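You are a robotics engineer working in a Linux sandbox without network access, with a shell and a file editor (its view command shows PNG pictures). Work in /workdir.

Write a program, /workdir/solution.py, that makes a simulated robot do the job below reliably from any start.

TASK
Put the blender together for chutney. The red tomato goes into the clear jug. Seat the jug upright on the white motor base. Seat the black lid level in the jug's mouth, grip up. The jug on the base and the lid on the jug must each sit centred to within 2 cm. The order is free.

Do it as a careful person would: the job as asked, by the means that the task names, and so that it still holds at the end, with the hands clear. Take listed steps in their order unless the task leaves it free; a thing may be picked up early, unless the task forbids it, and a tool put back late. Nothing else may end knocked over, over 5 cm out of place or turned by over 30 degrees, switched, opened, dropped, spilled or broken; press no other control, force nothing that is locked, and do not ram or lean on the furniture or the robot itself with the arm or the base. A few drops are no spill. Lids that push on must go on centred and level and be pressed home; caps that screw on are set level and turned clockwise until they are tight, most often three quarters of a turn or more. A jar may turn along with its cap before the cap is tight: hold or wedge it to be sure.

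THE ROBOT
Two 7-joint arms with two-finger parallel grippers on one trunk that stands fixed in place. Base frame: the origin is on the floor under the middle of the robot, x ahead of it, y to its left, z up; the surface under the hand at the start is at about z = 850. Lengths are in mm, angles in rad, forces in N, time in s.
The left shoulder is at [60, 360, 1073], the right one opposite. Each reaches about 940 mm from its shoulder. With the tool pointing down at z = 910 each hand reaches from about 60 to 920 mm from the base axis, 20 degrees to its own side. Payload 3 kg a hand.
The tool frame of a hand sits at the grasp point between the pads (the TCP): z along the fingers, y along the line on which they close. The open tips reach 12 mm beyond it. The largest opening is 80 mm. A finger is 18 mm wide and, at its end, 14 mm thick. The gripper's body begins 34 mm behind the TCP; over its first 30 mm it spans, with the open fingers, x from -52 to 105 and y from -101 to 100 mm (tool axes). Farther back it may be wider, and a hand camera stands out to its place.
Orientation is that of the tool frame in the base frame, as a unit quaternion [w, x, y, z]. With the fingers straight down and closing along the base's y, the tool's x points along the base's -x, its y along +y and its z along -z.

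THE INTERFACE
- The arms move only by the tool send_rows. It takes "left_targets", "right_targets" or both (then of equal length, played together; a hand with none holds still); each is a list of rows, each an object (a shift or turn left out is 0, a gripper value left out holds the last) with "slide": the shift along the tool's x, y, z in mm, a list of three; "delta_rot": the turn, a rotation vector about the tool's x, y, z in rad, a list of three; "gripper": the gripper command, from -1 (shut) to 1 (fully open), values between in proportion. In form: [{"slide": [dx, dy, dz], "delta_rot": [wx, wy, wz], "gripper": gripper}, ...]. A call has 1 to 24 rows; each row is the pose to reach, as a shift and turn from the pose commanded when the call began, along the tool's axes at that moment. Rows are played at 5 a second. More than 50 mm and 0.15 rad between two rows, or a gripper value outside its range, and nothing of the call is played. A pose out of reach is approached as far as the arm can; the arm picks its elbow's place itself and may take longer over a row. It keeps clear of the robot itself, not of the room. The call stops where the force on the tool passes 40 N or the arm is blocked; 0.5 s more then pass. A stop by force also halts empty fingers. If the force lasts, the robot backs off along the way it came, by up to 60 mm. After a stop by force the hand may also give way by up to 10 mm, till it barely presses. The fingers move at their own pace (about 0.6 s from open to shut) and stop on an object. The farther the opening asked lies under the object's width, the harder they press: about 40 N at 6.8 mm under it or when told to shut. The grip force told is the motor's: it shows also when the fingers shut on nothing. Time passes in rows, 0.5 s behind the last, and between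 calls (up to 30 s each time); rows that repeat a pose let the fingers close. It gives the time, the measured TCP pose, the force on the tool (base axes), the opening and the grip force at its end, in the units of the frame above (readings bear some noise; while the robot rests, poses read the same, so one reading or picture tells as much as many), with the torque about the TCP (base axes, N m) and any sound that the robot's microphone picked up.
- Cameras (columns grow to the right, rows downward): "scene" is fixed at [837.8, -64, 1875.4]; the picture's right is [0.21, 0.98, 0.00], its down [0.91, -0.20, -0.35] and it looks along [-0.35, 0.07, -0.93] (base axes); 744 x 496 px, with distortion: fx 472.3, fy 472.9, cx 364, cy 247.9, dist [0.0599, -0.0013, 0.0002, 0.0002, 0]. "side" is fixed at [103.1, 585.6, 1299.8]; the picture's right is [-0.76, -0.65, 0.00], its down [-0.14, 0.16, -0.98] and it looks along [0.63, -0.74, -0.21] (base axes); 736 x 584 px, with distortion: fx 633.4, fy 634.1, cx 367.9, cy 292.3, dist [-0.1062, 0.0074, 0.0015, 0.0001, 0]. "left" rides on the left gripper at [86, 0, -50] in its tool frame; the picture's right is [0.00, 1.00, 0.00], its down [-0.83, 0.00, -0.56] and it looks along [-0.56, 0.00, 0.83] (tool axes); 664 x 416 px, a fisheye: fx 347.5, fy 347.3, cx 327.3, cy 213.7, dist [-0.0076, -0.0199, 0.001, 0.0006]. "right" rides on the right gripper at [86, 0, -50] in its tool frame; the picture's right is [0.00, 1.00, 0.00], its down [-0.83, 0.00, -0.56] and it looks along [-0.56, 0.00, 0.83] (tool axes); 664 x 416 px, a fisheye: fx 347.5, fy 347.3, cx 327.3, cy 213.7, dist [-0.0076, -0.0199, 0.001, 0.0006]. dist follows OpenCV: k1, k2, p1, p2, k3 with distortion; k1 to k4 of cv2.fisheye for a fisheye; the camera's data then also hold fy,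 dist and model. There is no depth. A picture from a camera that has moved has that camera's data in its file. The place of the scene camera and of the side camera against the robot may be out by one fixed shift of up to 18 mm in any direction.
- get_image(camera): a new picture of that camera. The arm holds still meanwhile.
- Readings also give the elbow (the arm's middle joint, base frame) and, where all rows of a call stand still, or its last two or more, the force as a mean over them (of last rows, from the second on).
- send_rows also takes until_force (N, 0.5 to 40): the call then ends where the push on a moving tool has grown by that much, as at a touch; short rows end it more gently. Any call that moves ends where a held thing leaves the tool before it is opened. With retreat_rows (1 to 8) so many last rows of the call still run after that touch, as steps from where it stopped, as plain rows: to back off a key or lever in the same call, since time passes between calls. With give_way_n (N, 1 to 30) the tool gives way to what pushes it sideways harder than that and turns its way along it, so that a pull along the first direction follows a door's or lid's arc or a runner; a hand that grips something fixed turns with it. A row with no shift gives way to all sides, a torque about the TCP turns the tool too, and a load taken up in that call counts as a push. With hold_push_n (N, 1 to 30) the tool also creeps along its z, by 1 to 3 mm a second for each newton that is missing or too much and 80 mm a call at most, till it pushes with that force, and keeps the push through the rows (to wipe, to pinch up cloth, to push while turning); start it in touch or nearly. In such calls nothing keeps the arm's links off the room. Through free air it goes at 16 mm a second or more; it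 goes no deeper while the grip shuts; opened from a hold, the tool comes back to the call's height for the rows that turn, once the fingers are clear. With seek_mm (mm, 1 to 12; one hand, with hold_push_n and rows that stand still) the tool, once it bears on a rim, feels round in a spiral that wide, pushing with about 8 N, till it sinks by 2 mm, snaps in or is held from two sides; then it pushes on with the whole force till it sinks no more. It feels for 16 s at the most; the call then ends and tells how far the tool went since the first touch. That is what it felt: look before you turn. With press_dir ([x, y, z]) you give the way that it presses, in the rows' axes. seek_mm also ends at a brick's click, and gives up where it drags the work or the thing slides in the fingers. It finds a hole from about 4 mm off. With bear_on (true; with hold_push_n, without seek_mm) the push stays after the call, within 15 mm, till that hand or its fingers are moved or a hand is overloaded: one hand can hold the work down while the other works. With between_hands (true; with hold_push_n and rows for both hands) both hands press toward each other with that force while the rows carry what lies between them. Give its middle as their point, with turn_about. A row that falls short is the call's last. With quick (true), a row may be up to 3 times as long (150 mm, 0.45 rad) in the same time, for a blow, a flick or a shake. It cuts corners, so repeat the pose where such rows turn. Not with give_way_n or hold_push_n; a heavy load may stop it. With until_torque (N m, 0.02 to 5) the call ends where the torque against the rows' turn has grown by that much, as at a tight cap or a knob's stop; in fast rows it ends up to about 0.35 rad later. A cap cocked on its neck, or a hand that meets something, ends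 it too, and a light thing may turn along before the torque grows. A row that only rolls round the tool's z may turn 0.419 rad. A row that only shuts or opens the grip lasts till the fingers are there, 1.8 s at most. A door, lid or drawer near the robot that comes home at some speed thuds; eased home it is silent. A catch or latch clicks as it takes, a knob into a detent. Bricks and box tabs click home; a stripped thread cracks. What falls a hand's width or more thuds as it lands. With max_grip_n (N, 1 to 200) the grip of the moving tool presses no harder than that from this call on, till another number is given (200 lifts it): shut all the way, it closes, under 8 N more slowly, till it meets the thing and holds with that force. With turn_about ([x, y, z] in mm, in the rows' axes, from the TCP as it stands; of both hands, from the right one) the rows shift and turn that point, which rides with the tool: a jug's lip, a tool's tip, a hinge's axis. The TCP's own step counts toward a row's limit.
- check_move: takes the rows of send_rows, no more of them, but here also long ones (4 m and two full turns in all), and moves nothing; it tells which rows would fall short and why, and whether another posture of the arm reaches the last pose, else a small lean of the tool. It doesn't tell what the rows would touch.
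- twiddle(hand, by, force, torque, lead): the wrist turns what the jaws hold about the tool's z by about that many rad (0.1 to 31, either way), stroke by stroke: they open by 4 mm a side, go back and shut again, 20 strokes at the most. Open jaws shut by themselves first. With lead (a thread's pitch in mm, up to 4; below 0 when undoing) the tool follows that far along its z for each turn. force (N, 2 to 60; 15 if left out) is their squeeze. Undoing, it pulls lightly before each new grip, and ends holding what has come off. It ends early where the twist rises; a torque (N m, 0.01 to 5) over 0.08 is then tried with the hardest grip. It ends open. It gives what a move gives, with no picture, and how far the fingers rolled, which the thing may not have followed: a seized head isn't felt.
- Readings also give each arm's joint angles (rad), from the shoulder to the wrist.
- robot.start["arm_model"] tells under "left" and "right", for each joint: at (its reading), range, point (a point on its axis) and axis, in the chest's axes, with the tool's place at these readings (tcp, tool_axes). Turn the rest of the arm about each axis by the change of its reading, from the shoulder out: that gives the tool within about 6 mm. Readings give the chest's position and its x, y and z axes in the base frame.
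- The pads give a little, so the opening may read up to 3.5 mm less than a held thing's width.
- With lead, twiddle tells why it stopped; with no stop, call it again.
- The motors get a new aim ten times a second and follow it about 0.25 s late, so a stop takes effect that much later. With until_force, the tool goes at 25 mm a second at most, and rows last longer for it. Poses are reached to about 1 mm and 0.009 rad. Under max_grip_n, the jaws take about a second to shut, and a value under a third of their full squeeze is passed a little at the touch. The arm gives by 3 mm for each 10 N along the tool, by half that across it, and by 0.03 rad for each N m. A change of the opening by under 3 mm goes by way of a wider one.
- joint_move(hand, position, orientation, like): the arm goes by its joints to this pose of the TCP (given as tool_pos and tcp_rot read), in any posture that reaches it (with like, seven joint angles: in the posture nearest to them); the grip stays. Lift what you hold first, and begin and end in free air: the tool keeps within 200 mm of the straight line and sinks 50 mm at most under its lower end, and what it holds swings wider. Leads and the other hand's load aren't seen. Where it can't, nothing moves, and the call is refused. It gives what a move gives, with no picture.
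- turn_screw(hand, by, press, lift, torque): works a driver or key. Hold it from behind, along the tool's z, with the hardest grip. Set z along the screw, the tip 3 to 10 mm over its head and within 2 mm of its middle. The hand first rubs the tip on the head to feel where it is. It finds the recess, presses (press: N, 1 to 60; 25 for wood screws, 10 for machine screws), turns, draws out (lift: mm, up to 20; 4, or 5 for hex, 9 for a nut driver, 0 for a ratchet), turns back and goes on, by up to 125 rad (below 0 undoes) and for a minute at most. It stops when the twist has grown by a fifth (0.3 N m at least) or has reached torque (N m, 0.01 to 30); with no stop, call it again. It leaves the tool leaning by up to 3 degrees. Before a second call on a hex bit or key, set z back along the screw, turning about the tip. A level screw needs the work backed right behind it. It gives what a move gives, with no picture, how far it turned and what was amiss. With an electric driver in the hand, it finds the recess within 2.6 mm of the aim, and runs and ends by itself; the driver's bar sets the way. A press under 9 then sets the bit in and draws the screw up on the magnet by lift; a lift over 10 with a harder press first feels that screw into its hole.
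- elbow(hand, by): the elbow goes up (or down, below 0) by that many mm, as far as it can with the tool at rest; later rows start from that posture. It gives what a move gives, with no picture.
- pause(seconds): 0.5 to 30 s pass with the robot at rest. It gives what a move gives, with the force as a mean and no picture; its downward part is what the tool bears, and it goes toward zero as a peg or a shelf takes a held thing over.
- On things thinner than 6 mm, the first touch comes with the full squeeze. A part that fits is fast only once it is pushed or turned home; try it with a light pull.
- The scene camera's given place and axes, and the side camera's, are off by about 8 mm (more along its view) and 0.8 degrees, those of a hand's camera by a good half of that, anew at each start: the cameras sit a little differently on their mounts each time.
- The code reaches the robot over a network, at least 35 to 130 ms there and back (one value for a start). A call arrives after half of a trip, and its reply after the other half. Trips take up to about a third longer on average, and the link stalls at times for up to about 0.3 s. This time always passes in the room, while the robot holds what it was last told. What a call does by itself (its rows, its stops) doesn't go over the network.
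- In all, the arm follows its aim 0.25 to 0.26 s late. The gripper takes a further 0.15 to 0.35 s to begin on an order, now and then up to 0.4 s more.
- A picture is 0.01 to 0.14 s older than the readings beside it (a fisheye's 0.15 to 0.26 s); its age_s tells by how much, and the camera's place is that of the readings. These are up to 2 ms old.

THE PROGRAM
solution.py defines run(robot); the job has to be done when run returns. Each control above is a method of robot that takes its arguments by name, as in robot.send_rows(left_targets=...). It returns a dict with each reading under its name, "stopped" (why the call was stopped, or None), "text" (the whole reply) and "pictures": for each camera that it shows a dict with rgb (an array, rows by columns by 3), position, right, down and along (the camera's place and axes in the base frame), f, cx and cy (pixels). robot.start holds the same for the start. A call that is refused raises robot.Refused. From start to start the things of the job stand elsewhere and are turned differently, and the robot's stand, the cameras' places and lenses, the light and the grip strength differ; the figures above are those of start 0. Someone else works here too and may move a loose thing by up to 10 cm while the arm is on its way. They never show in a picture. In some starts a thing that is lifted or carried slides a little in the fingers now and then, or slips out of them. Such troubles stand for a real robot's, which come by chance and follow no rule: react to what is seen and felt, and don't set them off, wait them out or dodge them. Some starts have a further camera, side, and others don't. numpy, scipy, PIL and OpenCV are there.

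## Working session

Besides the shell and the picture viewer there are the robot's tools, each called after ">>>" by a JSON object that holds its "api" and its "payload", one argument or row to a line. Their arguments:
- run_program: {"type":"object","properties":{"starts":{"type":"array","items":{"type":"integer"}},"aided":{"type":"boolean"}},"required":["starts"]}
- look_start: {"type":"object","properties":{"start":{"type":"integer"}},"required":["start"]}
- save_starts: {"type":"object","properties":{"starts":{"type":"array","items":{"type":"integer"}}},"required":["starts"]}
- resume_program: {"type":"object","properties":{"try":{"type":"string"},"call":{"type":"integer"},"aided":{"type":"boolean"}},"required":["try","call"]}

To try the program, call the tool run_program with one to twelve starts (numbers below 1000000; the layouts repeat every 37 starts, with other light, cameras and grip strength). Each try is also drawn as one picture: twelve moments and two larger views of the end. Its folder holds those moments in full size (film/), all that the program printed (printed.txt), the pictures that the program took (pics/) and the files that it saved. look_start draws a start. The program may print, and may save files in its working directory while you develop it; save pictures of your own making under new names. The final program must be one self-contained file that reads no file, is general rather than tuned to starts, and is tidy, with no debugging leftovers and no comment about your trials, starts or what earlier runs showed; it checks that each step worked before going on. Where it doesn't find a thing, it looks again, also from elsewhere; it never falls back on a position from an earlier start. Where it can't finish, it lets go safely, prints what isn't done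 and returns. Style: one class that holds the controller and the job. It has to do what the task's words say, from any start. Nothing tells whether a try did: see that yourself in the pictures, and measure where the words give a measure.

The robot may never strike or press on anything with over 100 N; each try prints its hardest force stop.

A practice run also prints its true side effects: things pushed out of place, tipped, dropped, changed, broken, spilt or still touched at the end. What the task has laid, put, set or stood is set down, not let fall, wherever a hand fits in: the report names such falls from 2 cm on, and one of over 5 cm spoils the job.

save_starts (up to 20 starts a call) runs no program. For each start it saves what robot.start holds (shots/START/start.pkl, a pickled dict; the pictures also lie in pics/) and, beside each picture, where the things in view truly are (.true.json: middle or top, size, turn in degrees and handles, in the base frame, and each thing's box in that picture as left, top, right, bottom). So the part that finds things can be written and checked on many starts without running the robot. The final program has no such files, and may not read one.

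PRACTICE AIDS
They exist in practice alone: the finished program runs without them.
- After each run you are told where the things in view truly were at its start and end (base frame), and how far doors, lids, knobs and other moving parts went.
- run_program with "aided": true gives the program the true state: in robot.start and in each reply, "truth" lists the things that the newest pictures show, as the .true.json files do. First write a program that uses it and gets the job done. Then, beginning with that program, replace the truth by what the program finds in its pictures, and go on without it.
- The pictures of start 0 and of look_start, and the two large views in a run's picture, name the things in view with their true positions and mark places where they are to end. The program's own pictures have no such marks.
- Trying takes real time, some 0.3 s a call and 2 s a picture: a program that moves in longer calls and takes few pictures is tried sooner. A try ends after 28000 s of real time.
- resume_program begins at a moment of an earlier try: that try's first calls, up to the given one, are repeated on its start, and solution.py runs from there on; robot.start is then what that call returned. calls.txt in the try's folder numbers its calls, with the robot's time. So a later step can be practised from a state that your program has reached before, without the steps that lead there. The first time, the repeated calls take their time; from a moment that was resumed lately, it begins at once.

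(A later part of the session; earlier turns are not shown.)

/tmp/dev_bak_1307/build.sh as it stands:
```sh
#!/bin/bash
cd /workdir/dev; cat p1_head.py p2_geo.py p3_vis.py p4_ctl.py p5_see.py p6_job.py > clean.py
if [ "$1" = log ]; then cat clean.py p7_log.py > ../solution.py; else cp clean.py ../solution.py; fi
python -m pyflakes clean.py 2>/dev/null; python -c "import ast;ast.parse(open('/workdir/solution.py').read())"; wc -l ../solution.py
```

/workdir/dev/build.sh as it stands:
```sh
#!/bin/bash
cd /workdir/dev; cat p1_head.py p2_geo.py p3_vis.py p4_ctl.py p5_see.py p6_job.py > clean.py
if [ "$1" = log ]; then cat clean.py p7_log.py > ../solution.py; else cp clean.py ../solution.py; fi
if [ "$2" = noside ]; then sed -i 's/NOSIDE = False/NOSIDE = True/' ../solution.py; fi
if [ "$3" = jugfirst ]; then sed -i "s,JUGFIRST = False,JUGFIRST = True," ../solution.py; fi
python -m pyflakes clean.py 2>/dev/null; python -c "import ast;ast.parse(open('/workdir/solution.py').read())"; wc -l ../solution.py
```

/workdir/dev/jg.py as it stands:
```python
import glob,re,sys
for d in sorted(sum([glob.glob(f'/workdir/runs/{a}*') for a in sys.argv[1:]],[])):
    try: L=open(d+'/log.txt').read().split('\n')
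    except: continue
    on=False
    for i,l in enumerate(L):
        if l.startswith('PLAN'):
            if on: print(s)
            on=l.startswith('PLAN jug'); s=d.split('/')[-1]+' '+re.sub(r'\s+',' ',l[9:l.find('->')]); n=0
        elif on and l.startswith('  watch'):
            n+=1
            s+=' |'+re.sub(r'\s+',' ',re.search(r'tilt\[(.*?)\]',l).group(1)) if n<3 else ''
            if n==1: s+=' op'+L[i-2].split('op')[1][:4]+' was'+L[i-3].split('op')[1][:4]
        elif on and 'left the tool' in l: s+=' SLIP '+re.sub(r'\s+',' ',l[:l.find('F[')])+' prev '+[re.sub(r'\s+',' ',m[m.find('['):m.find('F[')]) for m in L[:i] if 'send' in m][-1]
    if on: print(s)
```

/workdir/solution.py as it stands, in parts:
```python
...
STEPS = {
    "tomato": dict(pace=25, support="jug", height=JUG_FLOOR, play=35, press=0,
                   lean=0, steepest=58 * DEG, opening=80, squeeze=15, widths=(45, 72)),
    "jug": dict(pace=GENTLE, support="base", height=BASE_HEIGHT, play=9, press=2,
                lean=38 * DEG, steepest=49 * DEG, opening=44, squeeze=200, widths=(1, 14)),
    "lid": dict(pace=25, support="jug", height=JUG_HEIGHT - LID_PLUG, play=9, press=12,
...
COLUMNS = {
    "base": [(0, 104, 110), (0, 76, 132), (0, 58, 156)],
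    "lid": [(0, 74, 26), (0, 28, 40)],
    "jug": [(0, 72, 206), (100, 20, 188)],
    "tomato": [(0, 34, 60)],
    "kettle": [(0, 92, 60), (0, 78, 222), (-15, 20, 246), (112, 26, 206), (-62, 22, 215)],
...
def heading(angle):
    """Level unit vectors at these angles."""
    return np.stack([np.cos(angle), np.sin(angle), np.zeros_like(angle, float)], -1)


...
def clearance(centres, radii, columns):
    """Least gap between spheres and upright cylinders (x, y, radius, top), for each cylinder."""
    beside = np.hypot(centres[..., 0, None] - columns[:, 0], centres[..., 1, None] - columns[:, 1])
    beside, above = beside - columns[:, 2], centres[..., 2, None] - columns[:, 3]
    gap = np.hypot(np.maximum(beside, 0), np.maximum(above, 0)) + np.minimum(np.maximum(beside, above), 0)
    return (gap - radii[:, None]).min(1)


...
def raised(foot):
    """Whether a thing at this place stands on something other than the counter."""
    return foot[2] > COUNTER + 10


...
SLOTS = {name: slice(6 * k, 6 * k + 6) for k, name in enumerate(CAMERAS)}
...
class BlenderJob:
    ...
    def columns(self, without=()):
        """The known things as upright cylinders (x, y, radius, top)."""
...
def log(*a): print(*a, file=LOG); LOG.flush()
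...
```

>>> {"api": "run_program", "payload": {
  "starts": [224,225,226,227,228,229,230,231,232,233,234,235]
}}

```text
start 224: the program ran to its end; ended at 190 s after 105 calls; force stops 0; side effects: none; picture: runs/028_start224/film.png
truly, at the start (base frame, mm): tomato middle [634.0, 171.0, 876.0]; blender jug top [654.0, -16.0, 872.0], turned 0.0 degrees; blender jug middle [679.0, -16.0, 953.0], turned 0.0 degrees; blender's base top [873.0, -278.0, 1000.0], turned 82.0 degrees; blender lid middle [665.0, -254.0, 869.0], turned -20.0 degrees; blender jug's rim top [654.0, -16.0, 1055.0], turned 90.0 degrees
truly, at the end (base frame, mm): tomato middle [873.0, -279.0, 1048.0]; blender jug top [873.0, -278.0, 1022.0], turned 21.0 degrees; blender jug middle [896.0, -269.0, 1103.0], turned 21.0 degrees; blender's base top [873.0, -278.0, 1000.0], turned 82.0 degrees; blender lid middle [872.0, -278.0, 1212.0], turned 0.0 degrees; blender jug's rim top [873.0, -278.0, 1205.0], turned 111.0 degrees
truly, parts that move: kettle lid turns from 0 (shut) to 82 (open) degrees: -0 at the start, -0 to -0 on the way, -0 at the end; kitchen scale tare button slides from 0 (shut) to 2 (open) mm: -0 at the start, -0 to -0 on the way, -0 at the end; kettle switch turns from 0 (shut) to 14 (open) degrees: 0 at the start, 0 to 0 on the way, 0 at the end; timer dial turns from 0 (shut) to 355 (open) degrees: 0 at the start, 0 to 0 on the way, 0 at the end; blender drive turns from 0 (shut) to 180 (open) degrees: -0 at the start, -0 to -0 on the way, -0 at the end; blender speed dial turns from 0 (shut) to 120 (open) degrees: 0 at the start, 0 to 0 on the way, 0 at the end
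The blender is put together.

start 225: the program ran to its end; ended at 222 s after 122 calls; force stops 0; side effects: none; picture: runs/028_start225/film.png
truly, at the start (base frame, mm): tomato middle [565.0, 178.0, 876.0]; blender jug top [550.0, 14.0, 872.0], turned 0.0 degrees; blender jug middle [575.0, 14.0, 953.0], turned 0.0 degrees; blender's base top [839.0, -195.0, 1000.0], turned -106.0 degrees; blender lid middle [584.0, -194.0, 869.0], turned 40.0 degrees; blender jug's rim top [550.0, 14.0, 1055.0], turned 90.0 degrees
truly, at the end (base frame, mm): tomato middle [842.0, -195.0, 1048.0]; blender jug top [839.0, -195.0, 1022.0], turned 20.0 degrees; blender jug middle [863.0, -187.0, 1103.0], turned 20.0 degrees; blender's base top [839.0, -195.0, 1000.0], turned -106.0 degrees; blender lid middle [839.0, -195.0, 1212.0], turned 40.0 degrees; blender jug's rim top [839.0, -195.0, 1205.0], turned 110.0 degrees
truly, parts that move: kitchen scale tare button slides from 0 (shut) to 2 (open) mm: -0 at the start, -0 to -0 on the way, -0 at the end; kettle lid turns from 0 (shut) to 82 (open) degrees: -0 at the start, -0 to -0 on the way, -0 at the end; kettle switch turns from 0 (shut) to 14 (open) degrees: 0 at the start, 0 to 0 on the way, 0 at the end; timer dial turns from 0 (shut) to 355 (open) degrees: 0 at the start, 0 to 0 on the way, 0 at the end; blender speed dial turns from 0 (shut) to 120 (open) degrees: 0 at the start, 0 to 0 on the way, 0 at the end; blender drive turns from 0 (shut) to 180 (open) degrees: -0.3 at the start, -0.3 to -0.3 on the way, -0.3 at the end
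Setback: the lid is no longer where it was.
The blender is put together.

start 226: the program ran to its end; ended at 195 s after 105 calls; force stops 0; side effects: none; picture: runs/028_start226/film.png
truly, at the start (base frame, mm): tomato middle [670.0, 230.0, 876.0]; blender jug top [617.0, -5.0, 872.0], turned 0.0 degrees; blender jug middle [642.0, -5.0, 953.0], turned 0.0 degrees; blender's base top [881.0, -206.0, 1000.0], turned -30.0 degrees; blender lid middle [571.0, -261.0, 869.0], turned 62.0 degrees; blender jug's rim top [617.0, -5.0, 1055.0], turned 90.0 degrees
truly, at the end (base frame, mm): tomato middle [879.0, -205.0, 1048.0]; blender jug top [880.0, -206.0, 1022.0], turned 40.0 degrees; blender jug middle [899.0, -190.0, 1103.0], turned 40.0 degrees; blender's base top [881.0, -206.0, 1000.0], turned -30.0 degrees; blender lid middle [881.0, -205.0, 1212.0], turned 82.0 degrees; blender jug's rim top [880.0, -206.0, 1205.0], turned 130.0 degrees
truly, parts that move: kettle lid turns from 0 (shut) to 82 (open) degrees: -0 at the start, -0 to -0 on the way, -0 at the end; kitchen scale tare button slides from 0 (shut) to 2 (open) mm: -0 at the start, -0 to -0 on the way, -0 at the end; kettle switch turns from 0 (shut) to 14 (open) degrees: 0 at the start, 0 to 0 on the way, 0 at the end; timer dial turns from 0 (shut) to 355 (open) degrees: 0 at the start, 0 to 0 on the way, 0 at the end; blender speed dial turns from 0 (shut) to 120 (open) degrees: 0 at the start, 0 to 0 on the way, 0 at the end; blender drive turns from 0 (shut) to 180 (open) degrees: -6.2 at the start, -6.2 to -6.2 on the way, -6.2 at the end
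The blender is put together.

start 227: the program ran to its end; ended at 218 s after 116 calls; force stops 0; side effects: none; picture: runs/028_start227/film.png
truly, at the start (base frame, mm): tomato middle [671.0, 220.0, 876.0]; blender jug top [651.0, -22.0, 872.0], turned 0.0 degrees; blender jug middle [676.0, -22.0, 953.0], turned 0.0 degrees; blender's base top [873.0, -262.0, 1000.0], turned -96.0 degrees; blender lid middle [651.0, -257.0, 869.0], turned 158.0 degrees; blender jug's rim top [651.0, -22.0, 1055.0], turned 90.0 degrees; blender drive middle [873.0, -262.0, 996.0], turned to -0.0 degrees (shut 0.0, open 180.0)
truly, at the end (base frame, mm): tomato middle [872.0, -260.0, 1048.0]; blender jug top [873.0, -263.0, 1022.0], turned 20.0 degrees; blender jug middle [897.0, -254.0, 1103.0], turned 20.0 degrees; blender's base top [873.0, -262.0, 1000.0], turned -96.0 degrees; blender lid middle [873.0, -263.0, 1212.0], turned 177.0 degrees; blender jug's rim top [873.0, -263.0, 1205.0], turned 110.0 degrees
truly, parts that move: blender drive turns from 0 (shut) to 180 (open) degrees: -0 at the start, -0 to -0 on the way, -0 at the end; kettle lid turns from 0 (shut) to 82 (open) degrees: -0 at the start, -0 to -0 on the way, -0 at the end; kitchen scale tare button slides from 0 (shut) to 2 (open) mm: -0 at the start, -0 to -0 on the way, -0 at the end; kettle switch turns from 0 (shut) to 14 (open) degrees: 0 at the start, 0 to 0 on the way, 0 at the end; timer dial turns from 0 (shut) to 355 (open) degrees: 0 at the start, 0 to 0 on the way, 0 at the end; blender speed dial turns from 0 (shut) to 120 (open) degrees: 0 at the start, 0 to 0 on the way, 0 at the end
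Setback: the lid is no longer where it was.
The blender is put together.

start 228: the program ran to its end; ended at 198 s after 113 calls; force stops 0; side effects: none; picture: runs/028_start228/film.png
truly, at the start (base frame, mm): tomato middle [687.0, 180.0, 876.0]; blender jug top [656.0, -69.0, 872.0], turned 0.0 degrees; blender jug middle [681.0, -69.0, 953.0], turned 0.0 degrees; blender's base top [848.0, -294.0, 1000.0], turned 4.0 degrees; blender lid middle [587.0, -319.0, 869.0], turned -154.0 degrees; blender jug's rim top [656.0, -69.0, 1055.0], turned 90.0 degrees
truly, at the end (base frame, mm): tomato middle [847.0, -289.0, 1048.0]; blender jug top [847.0, -294.0, 1022.0], turned 21.0 degrees; blender jug middle [871.0, -285.0, 1103.0], turned 21.0 degrees; blender's base top [848.0, -294.0, 1000.0], turned 4.0 degrees; blender lid middle [848.0, -294.0, 1212.0], turned -147.0 degrees; blender jug's rim top [847.0, -294.0, 1205.0], turned 111.0 degrees
truly, parts that move: kettle lid turns from 0 (shut) to 82 (open) degrees: -0 at the start, -0 to -0 on the way, -0 at the end; kitchen scale tare button slides from 0 (shut) to 2 (open) mm: -0 at the start, -0 to -0 on the way, -0 at the end; kettle switch turns from 0 (shut) to 14 (open) degrees: 0 at the start, 0 to 0 on the way, 0 at the end; timer dial turns from 0 (shut) to 355 (open) degrees: 0 at the start, 0 to 0 on the way, 0 at the end; blender speed dial turns from 0 (shut) to 120 (open) degrees: 0 at the start, 0 to 0 on the way, 0 at the end; blender drive turns from 0 (shut) to 180 (open) degrees: -0 at the start, -0 to -0 on the way, 0 at the end
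The blender is put together.

start 229: the program ran to its end; ended at 209 s after 115 calls; force stops 0; side effects: none; picture: runs/028_start229/film.png
truly, at the start (base frame, mm): tomato middle [550.0, 128.0, 876.0]; blender jug top [586.0, -25.0, 872.0], turned 0.0 degrees; blender jug middle [611.0, -25.0, 953.0], turned 0.0 degrees; blender's base top [817.0, -246.0, 1000.0], turned -30.0 degrees; blender lid middle [573.0, -270.0, 869.0], turned -155.0 degrees; blender jug's rim top [586.0, -25.0, 1055.0], turned 90.0 degrees; blender drive middle [817.0, -246.0, 996.0], turned to -0.0 degrees (shut 0.0, open 180.0); blender speed dial middle [737.0, -199.0, 935.0], turned to 0.0 degrees (shut 0.0, open 120.0)
truly, at the end (base frame, mm): tomato middle [818.0, -249.0, 1048.0]; blender jug top [816.0, -246.0, 1022.0], turned 20.0 degrees; blender jug middle [840.0, -238.0, 1103.0], turned 20.0 degrees; blender's base top [817.0, -246.0, 1000.0], turned -30.0 degrees; blender lid middle [817.0, -243.0, 1212.0], turned -163.0 degrees; blender jug's rim top [816.0, -246.0, 1205.0], turned 110.0 degrees
truly, parts that move: blender drive turns from 0 (shut) to 180 (open) degrees: -0 at the start, -0 to -0 on the way, 0 at the end; blender speed dial turns from 0 (shut) to 120 (open) degrees: 0 at the start, 0 to 0 on the way, 0 at the end; kettle lid turns from 0 (shut) to 82 (open) degrees: -0 at the start, -0 to -0 on the way, -0 at the end; kitchen scale tare button slides from 0 (shut) to 2 (open) mm: -0 at the start, -0 to -0 on the way, -0 at the end; kettle switch turns from 0 (shut) to 14 (open) degrees: 0 at the start, 0 to 0 on the way, 0 at the end; timer dial turns from 0 (shut) to 355 (open) degrees: 0 at the start, 0 to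 0 on the way, 0 at the end
The blender is put together.

start 230: the program ran to its end; ended at 274 s after 146 calls; force stops 0; side effects: none; picture: runs/028_start230/film.png
truly, at the start (base frame, mm): tomato middle [638.0, 129.0, 876.0]; blender jug top [556.0, -85.0, 872.0], turned 0.0 degrees; blender jug middle [581.0, -85.0, 953.0], turned 0.0 degrees; blender's base top [813.0, -249.0, 1000.0], turned 72.0 degrees; blender lid middle [595.0, -257.0, 869.0], turned -15.0 degrees; blender jug's rim top [556.0, -85.0, 1055.0], turned 90.0 degrees
truly, at the end (base frame, mm): tomato middle [818.0, -244.0, 1048.0]; blender jug top [813.0, -249.0, 1022.0], turned -111.0 degrees; blender jug middle [804.0, -272.0, 1103.0], turned -111.0 degrees; blender's base top [813.0, -249.0, 1000.0], turned 72.0 degrees; blender lid middle [812.0, -250.0, 1212.0], turned -2.0 degrees; blender jug's rim top [813.0, -249.0, 1205.0], turned -21.0 degrees
truly, parts that move: kettle lid turns from 0 (shut) to 82 (open) degrees: -0 at the start, -0 to -0 on the way, -0 at the end; kettle switch turns from 0 (shut) to 14 (open) degrees: 0 at the start, 0 to 0 on the way, 0 at the end; kitchen scale tare button slides from 0 (shut) to 2 (open) mm: -0 at the start, -0 to -0 on the way, -0 at the end; timer dial turns from 0 (shut) to 355 (open) degrees: 0 at the start, 0 to 0 on the way, 0 at the end; blender drive turns from 0 (shut) to 180 (open) degrees: -0 at the start, -0 to -0 on the way, -0 at the end; blender speed dial turns from 0 (shut) to 120 (open) degrees: 0 at the start, 0 to 0 on the way, 0 at the end
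Setback: the jug slipped out of the fingers.
Setback: the lid is no longer where it was.
The blender is put together.

start 231: the program ran to its end; ended at 213 s after 116 calls; force stops 0; side effects: none; picture: runs/028_start231/film.png
truly, at the start (base frame, mm): tomato middle [726.0, 122.0, 876.0]; blender jug top [540.0, -56.0, 872.0], turned 0.0 degrees; blender jug middle [565.0, -56.0, 953.0], turned 0.0 degrees; blender's base top [850.0, -238.0, 1000.0], turned -14.0 degrees; blender lid middle [575.0, -232.0, 869.0], turned 71.0 degrees; blender jug's rim top [540.0, -56.0, 1055.0], turned 90.0 degrees
truly, at the end (base frame, mm): tomato middle [853.0, -233.0, 1048.0]; blender jug top [850.0, -239.0, 1022.0], turned 11.0 degrees; blender jug middle [874.0, -234.0, 1103.0], turned 11.0 degrees; blender's base top [850.0, -238.0, 1000.0], turned -14.0 degrees; blender lid middle [848.0, -239.0, 1212.0], turned 71.0 degrees; blender jug's rim top [850.0, -239.0, 1205.0], turned 101.0 degrees
truly, parts that move: kettle lid turns from 0 (shut) to 82 (open) degrees: -0 at the start, -0 to -0 on the way, -0 at the end; kettle switch turns from 0 (shut) to 14 (open) degrees: 0 at the start, 0 to 0 on the way, 0 at the end; kitchen scale tare button slides from 0 (shut) to 2 (open) mm: -0 at the start, -0 to -0 on the way, -0 at the end; timer dial turns from 0 (shut) to 355 (open) degrees: 0 at the start, 0 to 0 on the way, 0 at the end; blender speed dial turns from 0 (shut) to 120 (open) degrees: 0 at the start, 0 to 0 on the way, 0 at the end; blender drive turns from 0 (shut) to 180 (open) degrees: -0 at the start, -0 to -0 on the way, 0 at the end
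The blender is put together.

start 232: the program ran to its end; ended at 204 s after 118 calls; force stops 0; side effects: none; picture: runs/028_start232/film.png
truly, at the start (base frame, mm): tomato middle [700.0, 215.0, 876.0]; blender jug top [575.0, -77.0, 872.0], turned 0.0 degrees; blender jug middle [600.0, -77.0, 953.0], turned 0.0 degrees; blender's base top [853.0, -212.0, 1000.0], turned 102.0 degrees; blender lid middle [559.0, -294.0, 869.0], turned 0.0 degrees; blender jug's rim top [575.0, -77.0, 1055.0], turned 90.0 degrees; kettle lid middle [901.0, 135.0, 1065.0], turned to -0.0 degrees (shut 0.0, open 82.0)
truly, at the end (base frame, mm): tomato middle [855.0, -213.0, 1048.0]; blender jug top [853.0, -212.0, 1022.0], turned 20.0 degrees; blender jug middle [877.0, -204.0, 1103.0], turned 20.0 degrees; blender's base top [853.0, -212.0, 1000.0], turned 102.0 degrees; blender lid middle [854.0, -215.0, 1212.0], turned 10.0 degrees; blender jug's rim top [853.0, -212.0, 1205.0], turned 110.0 degrees
truly, parts that move: kettle lid turns from 0 (shut) to 82 (open) degrees: -0 at the start, -0 to -0 on the way, -0 at the end; kettle switch turns from 0 (shut) to 14 (open) degrees: 0 at the start, 0 to 0 on the way, 0 at the end; kitchen scale tare button slides from 0 (shut) to 2 (open) mm: -0 at the start, -0 to -0 on the way, -0 at the end; timer dial turns from 0 (shut) to 355 (open) degrees: 0 at the start, 0 to 0 on the way, 0 at the end; blender drive turns from 0 (shut) to 180 (open) degrees: 0 at the start, 0 to 0 on the way, -0 at the end; blender speed dial turns from 0 (shut) to 120 (open) degrees: 0 at the start, 0 to 0 on the way, 0 at the end
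The blender is put together.

start 233: the program ran to its end; ended at 202 s after 107 calls; force stops 0; side effects: none; picture: runs/028_start233/film.png
truly, at the start (base frame, mm): tomato middle [740.0, 210.0, 876.0]; blender jug top [675.0, 2.0, 872.0], turned 0.0 degrees; blender jug middle [700.0, 2.0, 953.0], turned 0.0 degrees; blender's base top [895.0, -257.0, 1000.0], turned -1.0 degrees; blender lid middle [566.0, -295.0, 869.0], turned -105.0 degrees; blender jug's rim top [675.0, 2.0, 1055.0], turned 90.0 degrees; kitchen scale tare button middle [594.0, 295.0, 869.0], slid to -0.0 (shut 0.0, open 2.0)
truly, at the end (base frame, mm): tomato middle [896.0, -253.0, 1048.0]; blender jug top [895.0, -258.0, 1022.0], turned 30.0 degrees; blender jug middle [916.0, -245.0, 1103.0], turned 30.0 degrees; blender's base top [895.0, -257.0, 1000.0], turned -1.0 degrees; blender lid middle [894.0, -258.0, 1212.0], turned -86.0 degrees; blender jug's rim top [895.0, -258.0, 1205.0], turned 120.0 degrees
truly, parts that move: kitchen scale tare button slides from 0 (shut) to 2 (open) mm: -0 at the start, -0 to -0 on the way, -0 at the end; kettle lid turns from 0 (shut) to 82 (open) degrees: -0 at the start, -0 to -0 on the way, -0 at the end; timer dial turns from 0 (shut) to 355 (open) degrees: 0 at the start, 0 to 0 on the way, 0 at the end; kettle switch turns from 0 (shut) to 14 (open) degrees: 0 at the start, 0 to 0 on the way, 0 at the end; blender speed dial turns from 0 (shut) to 120 (open) degrees: 0 at the start, 0 to 0 on the way, 0 at the end; blender drive turns from 0 (shut) to 180 (open) degrees: -0 at the start, -0 to -0 on the way, -0 at the end
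The blender is put together.

start 234: the program ran to its end; ended at 212 s after 118 calls; force stops 0; side effects: none; picture: runs/028_start234/film.png
truly, at the start (base frame, mm): tomato middle [592.0, 143.0, 876.0]; blender jug top [559.0, 18.0, 872.0], turned 0.0 degrees; blender jug middle [584.0, 18.0, 953.0], turned 0.0 degrees; blender's base top [840.0, -137.0, 1000.0], turned -59.0 degrees; blender lid middle [595.0, -191.0, 869.0], turned -66.0 degrees; blender jug's rim top [559.0, 18.0, 1055.0], turned 90.0 degrees; kettle lid middle [901.0, 135.0, 1065.0], turned to -0.0 degrees (shut 0.0, open 82.0)
truly, at the end (base frame, mm): tomato middle [850.0, -121.0, 1053.0]; blender jug top [839.0, -137.0, 1022.0], turned 18.0 degrees; blender jug middle [863.0, -130.0, 1103.0], turned 18.0 degrees; blender's base top [840.0, -137.0, 1000.0], turned -59.0 degrees; blender lid middle [841.0, -140.0, 1212.0], turned -56.0 degrees; blender jug's rim top [839.0, -137.0, 1205.0], turned 108.0 degrees
truly, parts that move: kettle lid turns from 0 (shut) to 82 (open) degrees: -0 at the start, -0 to -0 on the way, -0 at the end; kitchen scale tare button slides from 0 (shut) to 2 (open) mm: -0 at the start, -0 to -0 on the way, -0 at the end; kettle switch turns from 0 (shut) to 14 (open) degrees: 0 at the start, 0 to 0 on the way, 0 at the end; blender speed dial turns from 0 (shut) to 120 (open) degrees: 0 at the start, 0 to 0 on the way, 0 at the end; blender drive turns from 0 (shut) to 180 (open) degrees: -0 at the start, -0 to -0 on the way, 0 at the end; timer dial turns from 0 (shut) to 355 (open) degrees: 0 at the start, 0 to 0 on the way, 0 at the end
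The blender is put together.

start 235: the program ran to its end; ended at 204 s after 110 calls; force stops 0; side effects: none; picture: runs/028_start235/film.png
truly, at the start (base frame, mm): tomato middle [715.0, 200.0, 876.0]; blender jug top [578.0, -81.0, 872.0], turned 0.0 degrees; blender jug middle [603.0, -81.0, 953.0], turned 0.0 degrees; blender's base top [875.0, -165.0, 1000.0], turned 13.0 degrees; blender lid middle [588.0, -273.0, 869.0], turned -66.0 degrees; blender jug's rim top [578.0, -81.0, 1055.0], turned 90.0 degrees; kettle lid middle [901.0, 135.0, 1065.0], turned to -0.0 degrees (shut 0.0, open 82.0); kitchen scale tare button middle [594.0, 345.0, 869.0], slid to -0.0 (shut 0.0, open 2.0)
truly, at the end (base frame, mm): tomato middle [876.0, -164.0, 1048.0]; blender jug top [875.0, -166.0, 1022.0], turned 20.0 degrees; blender jug middle [898.0, -157.0, 1103.0], turned 20.0 degrees; blender's base top [875.0, -165.0, 1000.0], turned 13.0 degrees; blender lid middle [875.0, -166.0, 1212.0], turned -36.0 degrees; blender jug's rim top [875.0, -166.0, 1205.0], turned 110.0 degrees
truly, parts that move: kettle lid turns from 0 (shut) to 82 (open) degrees: -0 at the start, -0 to -0 on the way, -0 at the end; kitchen scale tare button slides from 0 (shut) to 2 (open) mm: -0 at the start, -0 to -0 on the way, -0 at the end; kettle switch turns from 0 (shut) to 14 (open) degrees: 0 at the start, 0 to 0 on the way, 0 at the end; timer dial turns from 0 (shut) to 355 (open) degrees: 0 at the start, 0 to 0 on the way, 0 at the end; blender drive turns from 0 (shut) to 180 (open) degrees: -0 at the start, -0 to -0 on the way, 0 at the end; blender speed dial turns from 0 (shut) to 120 (open) degrees: 0 at the start, 0 to 0 on the way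, 0 at the end
The blender is put together.
```

```bash
cd /workdir/dev; cp ../solution.py old/sol_028.py; cp clean.py old/clean_028.py; python jg.py 028; grep -c "track base [a-z]* False" ../runs/028*/log.txt | tr '\n' ' '; echo; for d in ../runs/028*; do echo -n "$(basename $d): "; awk '/PLAN jug/{on=1} /PLAN lid/{on=0} on' $d/log.txt | awk '/watch/{w=1} w&&/track base|find base/{printf "%s ", $3 $4 $5}'; echo; done; python lgp.py 028
```

```text
028_start224 right cost 0.2 [-29.1 42. -2.5]  |-0.7 -1.  op2.8  was2.8  |-0.7 -1. 
028_start225 right cost 0.2 [-25.4 35. -2.5]  |-0.6 -0.4 op3.0  was3.0  |-0.7 -0.3
028_start226 right cost 0.2 [-23.9 35. -2.5]  |-0.6 -0.6 op2.9  was2.9  |-0.6 -0.6
028_start227 right cost 0.2 [-27.9 42. -2.5]  |-0.5 -1.  op3.0  was3.0  |-0.6 -1. 
028_start228 right cost 0.2 [-28.1 35. -2.5]  |-0.9 -0.9 op3.1  was3.1  |-0.9 -0.9
028_start229 right cost 0.2 [-25.7 35. -2.5]  |-0.5 -0.8 op2.9  was2.9  |-0.6 -0.8
028_start230 right cost 0.2 [-25.5 35. -2.5]  |-0.3 -0.6 op2.5  was3.0  |-0.3 -0.6 SLIP  #44 send_ r t94 [ 583.9 -23.5 1111. ] [-26. 34.9 -2.3]  prev [ 584.7 -23.6 1067.8] [-26.2 35. -2.3] 
028_start230 right cost 0.7 [385.4 35. 2.5]  |-0.7 0.8 op3.1  was3.1  |-0.6 0.8
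028_start231 right cost 0.2 [-4.9 35. -2.5]  | 2.2 -2.3 op3.4  was3.0  | 2.3 -2.5
028_start232 right cost 0.2 [-6.9 35. -2.5]  |-0.3 -0.9 op3.1  was3.1  |-0.3 -1. 
028_start233 right cost 0.6 [-28.1 42. -2.5]  |-0.8 -1.1 op3.0  was3.0  |-0.8 -1.1
028_start234 right cost 0.2 [-2.8 35. -2.5]  | 0. -0.9 op3.0  was3.0  | 0. -0.9
028_start235 right cost 0.2 [-1.8 35. -2.5]  |-0.2 -1.1 op2.8  was2.8  |-0.2 -1.1
../runs/028_start224/log.txt:7 ../runs/028_start225/log.txt:8 ../runs/028_start226/log.txt:7 ../runs/028_start227/log.txt:5 ../runs/028_start228/log.txt:6 ../runs/028_start229/log.txt:8 ../runs/028_start230/log.txt:9 ../runs/028_start231/log.txt:8 ../runs/028_start232/log.txt:7 ../runs/028_start233/log.txt:6 ../runs/028_start234/log.txt:6 ../runs/028_start235/log.txt:8 
028_start224: rightTruem0.77 
028_start225: rightTruem0.82 
028_start226: rightTruem0.76 
028_start227: rightTruem0.71 
028_start228: rightTruem0.82 
028_start229: rightTruem0.82 
028_start230: rightTruem0.98 rightTruem1.00 rightFalsem0.59 rightFalsem0.00 rightTruem1.00 
028_start231: rightFalsem0.38 sceneTruem0.96 
028_start232: rightFalsem0.37 sceneTruem0.96 
028_start233: rightTruem0.75 
028_start234: rightFalsem0.55 sceneTruem0.93 
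028_start235: rightFalsem0.50 sceneTruem0.98 
028_start224  lean 35 off -1.1  0.1 41.2 F 34 op[50.7] hang 41>42 
028_start225  lean 35 off  0.8  0.3 41.4 F 38 op[50.6] hang 42>42 
028_start226  lean 42 off  0.2  0.3 40.0 F 40 op[49.9] hang 40>41 
028_start227  lean 35 off -1.7  0.6 41.5 F 43 op[50.2] hang 41>41 
028_start228  lean 35 off -0.3 -0.1 41.5 F 36 op[50.7] hang 41>42 
028_start229  lean 25 off -0.1  0.3 41.2 F 42 op[50.8, 50.1, 49.8] hang 42>42 
028_start230  lean 42 off  1.0 -0.0 41.3 F 37 op[50.6, 50.9, 50.2] hang 41>42 
028_start231  lean 35 off -0.7 -0.6 41.2 F 23 op[50.9, 51.2] hang 42>42 
028_start232  lean 35 off -0.5 -0.3 41.2 F 36 op[49.5] hang 41>41 
028_start233  lean 42 off  1.7  0.3 41.2 F 33 op[51.2] hang 42>42 
028_start234  lean 35 off -0.5 -1.7 41.1 F 34 op[50.7] hang 41>41 
028_start235  lean 42 off  0.9  0.8 41.4 F 40 op[50.4] hang 42>42 
```

```bash
cd /workdir/dev; cat > x2.py <<'EOF'


class Exp(Logged):
    done = set()
    def fake(s, key, name, size):
        if key in s.done: return
        s.done.add(key)
        rng = np.random.default_rng(int(s.things['tomato']['at'][0]) + len(s.done))
        for _ in range(50):
            d = size * heading(np.array(rng.uniform(0, 6.28)))
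            at = s.things[name]['at'] + d
            if clearance((at + 20 * Z)[None, None], np.array([COLUMNS[name][0][1]]), s.columns([name, 'tomato'])).min() > 15 and d[0] < 20: break
        log('FAKE', key, d); print('fake', key, d.round())
        s.belief[0][SLOTS[name]] += d
        if name == 'jug' and raised(s.things['tomato']['at']): s.belief[0][SLOTS['tomato']] += d
    def choose(s, name):
        if name != 'lid': s.fake('pick ' + name, name, 85)
        return super().choose(name)
    def carry(s, name, hand):
        if name != 'lid': s.fake('carry ' + name, STEPS[name]['support'], 85)
        return super().carry(name, hand)
Logged = Exp
EOF
./build.sh log noside; cat x2.py >> ../solution.py
```

```text
1238 ../solution.py
```

>>> {"api": "run_program", "payload": {
  "starts": [2,9,17,25,28,36],
  "aided": true
}}

```text
start 2: the program ran to its end; ended at 347 s after 206 calls; force stops 0; side effects: none; picture: runs/029_start2/film.png
truly, at the start (base frame, mm): tomato middle [634.0, 171.0, 876.0]; blender jug top [654.0, -16.0, 872.0], turned 0.0 degrees; blender jug middle [679.0, -16.0, 953.0], turned 0.0 degrees; blender's base top [873.0, -278.0, 1000.0], turned 82.0 degrees; blender lid middle [665.0, -254.0, 869.0], turned -20.0 degrees; blender jug's rim top [654.0, -16.0, 1055.0], turned 90.0 degrees; blender drive middle [873.0, -278.0, 996.0], turned to -0.0 degrees (shut 0.0, open 180.0); blender speed dial middle [859.0, -370.0, 935.0], turned to 0.0 degrees (shut 0.0, open 120.0); blender plug middle [1038.0, -370.0, 1160.0], turned -90.0 degrees; blender middle [873.0, -278.0, 925.0], turned -8.0 degrees
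truly, at the end (base frame, mm): tomato middle [879.0, -281.0, 1048.0]; blender jug top [873.0, -278.0, 1022.0], turned 16.0 degrees; blender jug middle [897.0, -271.0, 1103.0], turned 16.0 degrees; blender's base top [873.0, -278.0, 1000.0], turned 82.0 degrees; blender lid middle [872.0, -276.0, 1212.0], turned 52.0 degrees; blender jug's rim top [873.0, -278.0, 1205.0], turned 106.0 degrees
truly, parts that move: blender drive turns from 0 (shut) to 180 (open) degrees: -0 at the start, -0 to -0 on the way, -0 at the end; blender speed dial turns from 0 (shut) to 120 (open) degrees: 0 at the start, 0 to 0 on the way, 0 at the end; kitchen scale tare button slides from 0 (shut) to 2 (open) mm: -0 at the start, -0 to -0 on the way, -0 at the end; kettle lid turns from 0 (shut) to 82 (open) degrees: -0 at the start, -0 to -0 on the way, -0 at the end; kettle switch turns from 0 (shut) to 14 (open) degrees: 0 at the start, 0 to 0 on the way, 0 at the end; timer dial turns from 0 (shut) to 355 (open) degrees: 0 at the start, 0 to 0 on the way, 0 at the end
fake pick tomato [-63.  58.   0.]
Setback: the tomato is no longer where it was.
fake carry tomato [-63.  58.   0.]
fake pick jug [18. 83.  0.]
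Setback: the jug is no longer where it was.
Setback: the jug slid in the fingers.
fake carry jug [  1. -85.   0.]
Setback: the lid slid in the fingers.
The blender is put together.

start 9: the program ran to its end; ended at 281 s after 161 calls; force stops 0; side effects: none; picture: runs/029_start9/film.png
truly, at the start (base frame, mm): tomato middle [726.0, 122.0, 876.0]; blender jug top [540.0, -56.0, 872.0], turned 0.0 degrees; blender jug middle [565.0, -56.0, 953.0], turned 0.0 degrees; blender's base top [850.0, -238.0, 1000.0], turned -14.0 degrees; blender lid middle [575.0, -232.0, 869.0], turned 71.0 degrees; blender jug's rim top [540.0, -56.0, 1055.0], turned 90.0 degrees; kettle lid middle [901.0, 135.0, 1065.0], turned to -0.0 degrees (shut 0.0, open 82.0)
truly, at the end (base frame, mm): tomato middle [852.0, -238.0, 1048.0]; blender jug top [849.0, -238.0, 1022.0], turned 18.0 degrees; blender jug middle [873.0, -231.0, 1103.0], turned 18.0 degrees; blender's base top [850.0, -238.0, 1000.0], turned -14.0 degrees; blender lid middle [849.0, -240.0, 1212.0], turned 72.0 degrees; blender jug's rim top [849.0, -238.0, 1205.0], turned 108.0 degrees
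truly, parts that move: kettle lid turns from 0 (shut) to 82 (open) degrees: -0 at the start, -0 to -0 on the way, -0 at the end; kettle switch turns from 0 (shut) to 14 (open) degrees: 0 at the start, 0 to 0 on the way, 0 at the end; kitchen scale tare button slides from 0 (shut) to 2 (open) mm: -0 at the start, -0 to -0 on the way, -0 at the end; timer dial turns from 0 (shut) to 355 (open) degrees: 0 at the start, 0 to 0 on the way, 0 at the end; blender speed dial turns from 0 (shut) to 120 (open) degrees: 0 at the start, 0 to 0 on the way, 0 at the end; blender drive turns from 0 (shut) to 180 (open) degrees: -0 at the start, -0 to -0 on the way, 0 at the end
fake pick tomato [-59.  61.   0.]
Setback: the tomato is no longer where it was.
fake carry tomato [-43.  74.   0.]
fake pick jug [-85.  -7.   0.]
Setback: the jug is no longer where it was.
fake carry jug [-71. -46.   0.]
Setback: the lid is no longer where it was.
The blender is put together.

start 17: the program ran to its end; ended at 251 s after 145 calls; force stops 0; side effects: none; picture: runs/029_start17/film.png
truly, at the start (base frame, mm): tomato middle [618.0, 96.0, 876.0]; blender jug top [551.0, -92.0, 872.0], turned 0.0 degrees; blender jug middle [576.0, -92.0, 953.0], turned 0.0 degrees; blender's base top [854.0, -252.0, 1000.0], turned -100.0 degrees; blender lid middle [566.0, -270.0, 869.0], turned -70.0 degrees; blender jug's rim top [551.0, -92.0, 1055.0], turned 90.0 degrees
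truly, at the end (base frame, mm): tomato middle [853.0, -254.0, 1048.0]; blender jug top [854.0, -252.0, 1022.0], turned 21.0 degrees; blender jug middle [877.0, -243.0, 1103.0], turned 21.0 degrees; blender's base top [854.0, -252.0, 1000.0], turned -100.0 degrees; blender lid middle [853.0, -254.0, 1212.0], turned -71.0 degrees; blender jug's rim top [854.0, -252.0, 1205.0], turned 111.0 degrees
truly, parts that move: kitchen scale tare button slides from 0 (shut) to 2 (open) mm: -0 at the start, -0 to -0 on the way, -0 at the end; kettle lid turns from 0 (shut) to 82 (open) degrees: -0 at the start, -0 to -0 on the way, -0 at the end; kettle switch turns from 0 (shut) to 14 (open) degrees: 0 at the start, 0 to 0 on the way, 0 at the end; blender speed dial turns from 0 (shut) to 120 (open) degrees: 0 at the start, 0 to 0 on the way, 0 at the end; timer dial turns from 0 (shut) to 355 (open) degrees: 0 at the start, 0 to 0 on the way, 0 at the end; blender drive turns from 0 (shut) to 180 (open) degrees: -0 at the start, -0 to -0 on the way, -0 at the end
fake pick tomato [-83.  20.   0.]
Setback: the tomato is no longer where it was.
fake carry tomato [-83. -19.   0.]
fake pick jug [-0. 85.  0.]
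Setback: the jug is no longer where it was.
fake carry jug [-0. 85.  0.]
The blender is put together.

start 25: the program ran to its end; ended at 334 s after 195 calls; force stops 0; side effects: none; picture: runs/029_start25/film.png
truly, at the start (base frame, mm): tomato middle [719.0, 196.0, 876.0]; blender jug top [610.0, 21.0, 872.0], turned 0.0 degrees; blender jug middle [635.0, 21.0, 953.0], turned 0.0 degrees; blender's base top [893.0, -205.0, 1000.0], turned 95.0 degrees; blender lid middle [581.0, -200.0, 869.0], turned -168.0 degrees; blender jug's rim top [610.0, 21.0, 1055.0], turned 90.0 degrees
truly, at the end (base frame, mm): tomato middle [897.0, -206.0, 1048.0]; blender jug top [893.0, -205.0, 1022.0], turned 46.0 degrees; blender jug middle [910.0, -188.0, 1103.0], turned 46.0 degrees; blender's base top [893.0, -205.0, 1000.0], turned 95.0 degrees; blender lid middle [893.0, -206.0, 1212.0], turned -150.0 degrees; blender jug's rim top [893.0, -205.0, 1205.0], turned 136.0 degrees
truly, parts that move: kettle lid turns from 0 (shut) to 82 (open) degrees: -0 at the start, -0 to -0 on the way, -0 at the end; kettle switch turns from 0 (shut) to 14 (open) degrees: 0 at the start, 0 to 0 on the way, 0 at the end; kitchen scale tare button slides from 0 (shut) to 2 (open) mm: -0 at the start, -0 to -0 on the way, -0 at the end; timer dial turns from 0 (shut) to 355 (open) degrees: 0 at the start, 0 to 0 on the way, 0 at the end; blender drive turns from 0 (shut) to 180 (open) degrees: -0 at the start, -0 to -0 on the way, 0 at the end; blender speed dial turns from 0 (shut) to 120 (open) degrees: 0 at the start, 0 to 0 on the way, 0 at the end
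fake pick tomato [-80. -29.   0.]
Setback: the tomato is no longer where it was.
fake carry tomato [-74.  42.   0.]
fake pick jug [-36.  77.   0.]
Setback: the jug is no longer where it was.
fake carry jug [-68.  51.   0.]
Setback: the lid is no longer where it was.
Setback: the lid slid in the fingers.
Setback: the lid slipped out of the fingers.
The blender is put together.

start 28: the program ran to its end; ended at 332 s after 185 calls; force stops 0; side effects: none; picture: runs/029_start28/film.png
truly, at the start (base frame, mm): tomato middle [674.0, 242.0, 876.0]; blender jug top [589.0, 31.0, 872.0], turned 0.0 degrees; blender jug middle [614.0, 31.0, 953.0], turned 0.0 degrees; blender's base top [858.0, -219.0, 1000.0], turned 62.0 degrees; blender lid middle [603.0, -199.0, 869.0], turned -101.0 degrees; blender jug's rim top [589.0, 31.0, 1055.0], turned 90.0 degrees; blender drive middle [858.0, -219.0, 996.0], turned to -0.0 degrees (shut 0.0, open 180.0); blender speed dial middle [814.0, -301.0, 935.0], turned to 0.0 degrees (shut 0.0, open 120.0)
truly, at the end (base frame, mm): tomato middle [857.0, -219.0, 1048.0]; blender jug top [858.0, -220.0, 1022.0], turned 17.0 degrees; blender jug middle [882.0, -212.0, 1103.0], turned 17.0 degrees; blender's base top [858.0, -219.0, 1000.0], turned 62.0 degrees; blender lid middle [858.0, -220.0, 1212.0], turned -45.0 degrees; blender jug's rim top [858.0, -220.0, 1205.0], turned 107.0 degrees
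truly, parts that move: blender drive turns from 0 (shut) to 180 (open) degrees: -0 at the start, -0 to -0 on the way, 0 at the end; blender speed dial turns from 0 (shut) to 120 (open) degrees: 0 at the start, 0 to 0 on the way, 0 at the end; kitchen scale tare button slides from 0 (shut) to 2 (open) mm: -0 at the start, -0 to -0 on the way, -0 at the end; kettle lid turns from 0 (shut) to 82 (open) degrees: -0 at the start, -0 to -0 on the way, -0 at the end; timer dial turns from 0 (shut) to 355 (open) degrees: 0 at the start, 0 to 0 on the way, 0 at the end; kettle switch turns from 0 (shut) to 14 (open) degrees: 0 at the start, 0 to 0 on the way, 0 at the end
fake pick tomato [-48.  70.   0.]
Setback: the tomato is no longer where it was.
Setback: the tomato is no longer where it was.
fake carry tomato [-77.  37.   0.]
fake pick jug [-26.  81.   0.]
Setback: the jug is no longer where it was.
fake carry jug [-13.  84.   0.]
Setback: the lid slid in the fingers.
The blender is put together.

start 36: the program ran to its end; ended at 458 s after 265 calls; force stops 0; side effects: none; picture: runs/029_start36/film.png
truly, at the start (base frame, mm): tomato middle [679.0, -292.0, 876.0]; blender jug top [540.0, -408.0, 872.0], turned -45.0 degrees; blender jug middle [557.0, -425.0, 953.0], turned -45.0 degrees; blender's base top [420.0, -721.0, 1000.0], turned 67.0 degrees; blender lid middle [288.0, -527.0, 869.0], turned -15.0 degrees; blender jug's rim top [540.0, -408.0, 1055.0], turned 45.0 degrees; blender drive middle [420.0, -721.0, 996.0], turned to -0.1 degrees (shut 0.0, open 180.0); kettle lid middle [767.0, -506.0, 1065.0], turned to -0.0 degrees (shut 0.0, open 82.0)
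truly, at the end (base frame, mm): tomato middle [415.0, -717.0, 1048.0]; blender jug top [420.0, -721.0, 1022.0], turned -145.0 degrees; blender jug middle [399.0, -735.0, 1103.0], turned -145.0 degrees; blender's base top [420.0, -721.0, 1000.0], turned 67.0 degrees; blender lid middle [419.0, -722.0, 1212.0], turned -15.0 degrees; blender jug's rim top [420.0, -721.0, 1205.0], turned -55.0 degrees; kettle lid middle [767.0, -506.0, 1065.0], turned to -0.0 degrees (shut 0.0, open 82.0)
truly, parts that move: blender drive turns from 0 (shut) to 180 (open) degrees: -0.1 at the start, -0.1 to -0.1 on the way, -0.1 at the end; kettle lid turns from 0 (shut) to 82 (open) degrees: -0 at the start, -0 to -0 on the way, -0 at the end; kitchen scale tare button slides from 0 (shut) to 2 (open) mm: -0 at the start, -0 to -0 on the way, -0 at the end; kettle switch turns from 0 (shut) to 14 (open) degrees: 0 at the start, 0 to 0 on the way, 0 at the end; timer dial turns from 0 (shut) to 355 (open) degrees: 0 at the start, 0 to 0 on the way, 0 at the end; blender speed dial turns from 0 (shut) to 120 (open) degrees: 0 at the start, 0 to 0 on the way, 0 at the end
fake pick tomato [-79.  32.   0.]
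Setback: the tomato is no longer where it was.
fake carry tomato [-51.  68.   0.]
fake pick jug [-5. 85.  0.]
Setback: the jug is no longer where it was.
fake carry jug [-25. -81.   0.]
Setback: the jug would not go home.
The blender is put together.
```

```bash
cd /workdir/runs; grep -h -B7 "slid in" 029_start2/log.txt 029_start25/log.txt 029_start28/log.txt | grep -v " pic " | cut -c1-170; echo ------; awk '/FAKE pick tomato/{on=1} /FAKE carry tomato/{on=0} on' 029_start28/log.txt | grep -v "track \(base\|lid\|jug\)" | cut -c1-170
```

```text
  track base right False m0.00 
  track lid right True m0.77 [ 664.7 -254.6  850. ] tilt[ 0. -0.] ERR [-0.3 -0.6  0. ] truetilt 0
  track jug right True m0.92 [654.1 -16.  850. ] tilt[-0.  0.] ERR [ 0.1  0.  -0. ] [-0.  0.]
    #68 send_ r t135 [ 682.1   46.1 1043.1] [-26.   41.8  -3. ] F[1.4, 0.1, 1.4] op2.9  
    #69 send_ r t137 [ 681.5   45.3 1075. ] [-25.7  41.8  -2.2] F[0.4, 0.3, -1.7] op2.5  
  watch m0.90 (stay 0.20) [657.9  -3.5 853. ] tilt[-0.9 -3.5] ERR [ 0.7  0.2 -0. ] [-0.3 -0. ]
SETBACK the jug slid in the fingers
--
    #148 send_ r t251 [ 661.4 -254.2  921.5] [ 0.2 35.9  0.7] F[-0.1, -0.8, -1.4] op49.9  
  watch m1.00 (stay 1.00) [ 664.2 -254.   880. ] tilt[0.2 0. ] ERR [-0.8 -0.  -1. ] truetilt 1
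    #150 send_ r t256 [ 662.1 -256.2 1273.4] [ 0.2 35.9  0.7] F[0.0, -0.3, -1.5] op49.8  
    #151 send_ r t258 [ 691.  -257.7 1272.1] [ 0.2 35.9  0.7] F[1.1, -0.2, -0.9] op49.8  
  watch m0.97 (stay 0.97) [ 692.9 -257.7 1227.8] tilt[ 0.4 -0.1] ERR [-1.1 -0.7 -0.2] truetilt 1
SETBACK the lid slid in the fingers
--
    #122 send_ r t219 [ 650.2 -257.6  890.9] [-30.3  49.1   0.2] F[-0.1, 0.7, 0.2] op79.8  
  track lid right True m0.97 [ 652.4 -258.7  850. ] tilt[-0.  0.] ERR [-0.6  0.3 -0. ] truetilt 0
    #124 send_ r t220 [ 650.2 -257.6  890.9] [-30.3  49.1   0.2] F[-0.7, -0.4, 0.0] op49.9  
    #125 send_ r t223 [ 650.4 -257.3  921.3] [-30.3  49.1   0.2] F[1.1, -0.5, -0.7] op50.0  
  watch m1.00 (stay 1.00) [ 652.8 -258.8  876.5] tilt[0.1 0. ] ERR [-0.2  0.2 -0.5] truetilt 1
SETBACK the lid slid in the fingers
--
  watch m1.00 (stay 1.00) [ 603.  -197.4  879.6] tilt[0.3 0.1] ERR [-0.   0.6 -0.4] truetilt 0
  watch m1.00 (stay 1.00) [ 603.  -197.4  879.6] tilt[ 0.5 -0. ] ERR [-0.   0.6 -0.4] truetilt 0
    #129 send_ r t237 [ 605.5 -199.7 1272.7] [ 0.1 35.  -0. ] F[-0.7, -0.6, -0.7] op50.0  
    #130 send_ r t240 [ 677.6 -203.6 1274.7] [ 0.1 35.  -0. ] F[0.7, -0.1, -0.8] op49.5  
  watch m1.00 (stay 1.00) [ 677.3 -203.1 1230.7] tilt[ 0.9 -0. ] ERR [-0.7  0.9 -0.3] truetilt 1
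SETBACK the lid slid in the fingers
------
FAKE pick tomato [-48.   70.2   0. ]
PLAN tomato left cost 0.1 [195.   0.   0.] -> [195.   0.   0.] 8.0s
    #1 joint r t14 [ 459.6 -342.4 1319.9] [-179.9   -0.2   -0.1] F[0.3, -1.0, 0.1] op80.2  
    #2 joint l t15 [ 625.4  314.7 1157.5] [-164.9   -0.1   -0.1] F[-0.1, 0.0, 1.3] op79.9  
    #3 pic 0 left
  track tomato left False m0.03 
SETBACK the tomato is no longer where it was
    #4 send_ l t17 [ 625.7  314.6 1157.4] [-164.9   -0.    -0.1] F[-0.4, 1.1, 0.3] op79.9  
    #5 send_ l t19 [ 626.1  314.5 1179.9] [-164.9   -0.    -0.1] F[-0.3, -0.4, -0.3] op79.9  
    #6 joint l t22 [ 625.3  266.4 1191.2] [90.1 35.1 -0. ] F[-0.3, 0.7, 0.3] op79.9  
    #7 pic 1 left
  track tomato left False m0.02 
    #8 joint l t24 [ 583.6  290.9 1191.2] [29.9 35.2 -0.1] F[0.4, -0.5, -0.6] op79.9  
    #9 pic 2 left
  track tomato left False m0.01 
  find tomato 2 views (array([676., 242., 850.]), True) 0.4s [673.6 241.7 850. ] tilt[0. 0.] ERR [-0.4 -0.3  0. ] [0. 0.]
PLAN tomato left cost 0.1 [45.  0.  0.] -> [45.  0.  0.] 5.6s
    #10 joint l t32 [ 673.8  241.5 1156.7] [44.9 -0.2  0.2] F[-0.5, 0.3, 0.4] op79.9  
    #11 pic 3 left
  track tomato left True m1.00 [673.2 243.3 850. ] tilt[0. 0.] ERR [-0.8  1.3  0. ] [0. 0.]
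    #12 send_ l t34 [ 672.9  243.9 1118. ] [44.8  0.2 -0.2] F[0.2, -0.3, -0.3] op79.9  
    #13 send_ l t37 [673.3 244.1 944.8] [45.4  0.1 -0.1] F[0.2, -0.2, 0.8] op79.9  
    #14 pic 4 left
  track tomato left True m0.89 [673.7 243.5 850.1] tilt[0. 0.] ERR [-0.3  1.5  0.1] [0. 0.]
    #15 send_ l t39 [674.  242.7 944.9] [44.9 -0.2  0.2] F[0.5, 0.3, -0.3] op79.9  
    #16 send_F l t45 [673.4 242.7 881.2] [44.9  0.1 -0.1] F[-0.6, 0.7, 0.2] op79.9  
    #17 pic 5 left
  track tomato left False m0.29 
SETBACK the tomato is no longer where it was
    #18 send_ l t49 [ 674.7  242.8 1132.4] [44.9  0.1 -0.1] F[-0.8, -0.3, -0.2] op79.9  
    #19 send_ l t51 [ 673.1  241.8 1179.9] [44.9  0.1 -0.1] F[0.8, 0.0, 0.5] op79.9  
    #20 joint l t53 [ 649.3  201.2 1191.5] [59.9 35.1  0.1] F[0.6, 0.1, -0.9] op79.9  
    #21 pic 6 left
  track tomato left True m1.00 [673.7 243.5 850.1] tilt[0. 0.] ERR [-0.3  1.5  0.1] [0. 0.]
PLAN tomato left cost 0.1 [90.  0.  0.] -> [90.  0.  0.] 4.4s
    #22 joint l t59 [ 673.3  243.8 1157.6] [90.2 -0.2  0. ] F[-0.1, -0.2, -0.5] op79.9  
    #23 pic 7 left
  track tomato left True m1.00 [673.7 243.3 850.1] tilt[0. 0.] ERR [-0.3  1.3  0.1] [0. 0.]
    #24 send_ l t62 [ 673.9  242.6 1116. ] [90.2 -0.1 -0.1] F[-0.4, -0.1, 0.4] op79.9  
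    #25 send_ l t64 [674.4 245.4 947.1] [89.6  0.  -0. ] F[0.1, -0.3, -0.2] op79.9  
    #26 pic 8 left
  track tomato left True m0.85 [673.7 243.6 850.1] tilt[0. 0.] ERR [-0.3  1.6  0.1] [0. 0.]
    #27 send_ l t66 [673.2 243.1 945.9] [90.   0.3 -0. ] F[-0.6, -0.7, -0.1] op79.9  
    #28 send_F l t72 [673.5 242.7 881.1] [90.  -0.2  0.1] F[-0.4, 0.6, -0.2] op79.9  
    #29 pic 9 left
  track tomato left True m0.65 [673.6 243.9 850.1] tilt[0. 0.] ERR [-0.4  1.9  0.1] [0. 0.]
    #30 send_ l t76 [673.6 242.6 881.6] [90.  -0.2  0.1] F[0.0, -0.2, -0.4] op60.9  
    #31 send_ l t78 [673.4 242.9 911.7] [90.  -0.2  0.1] F[0.6, -1.4, -0.7] op60.7  
```

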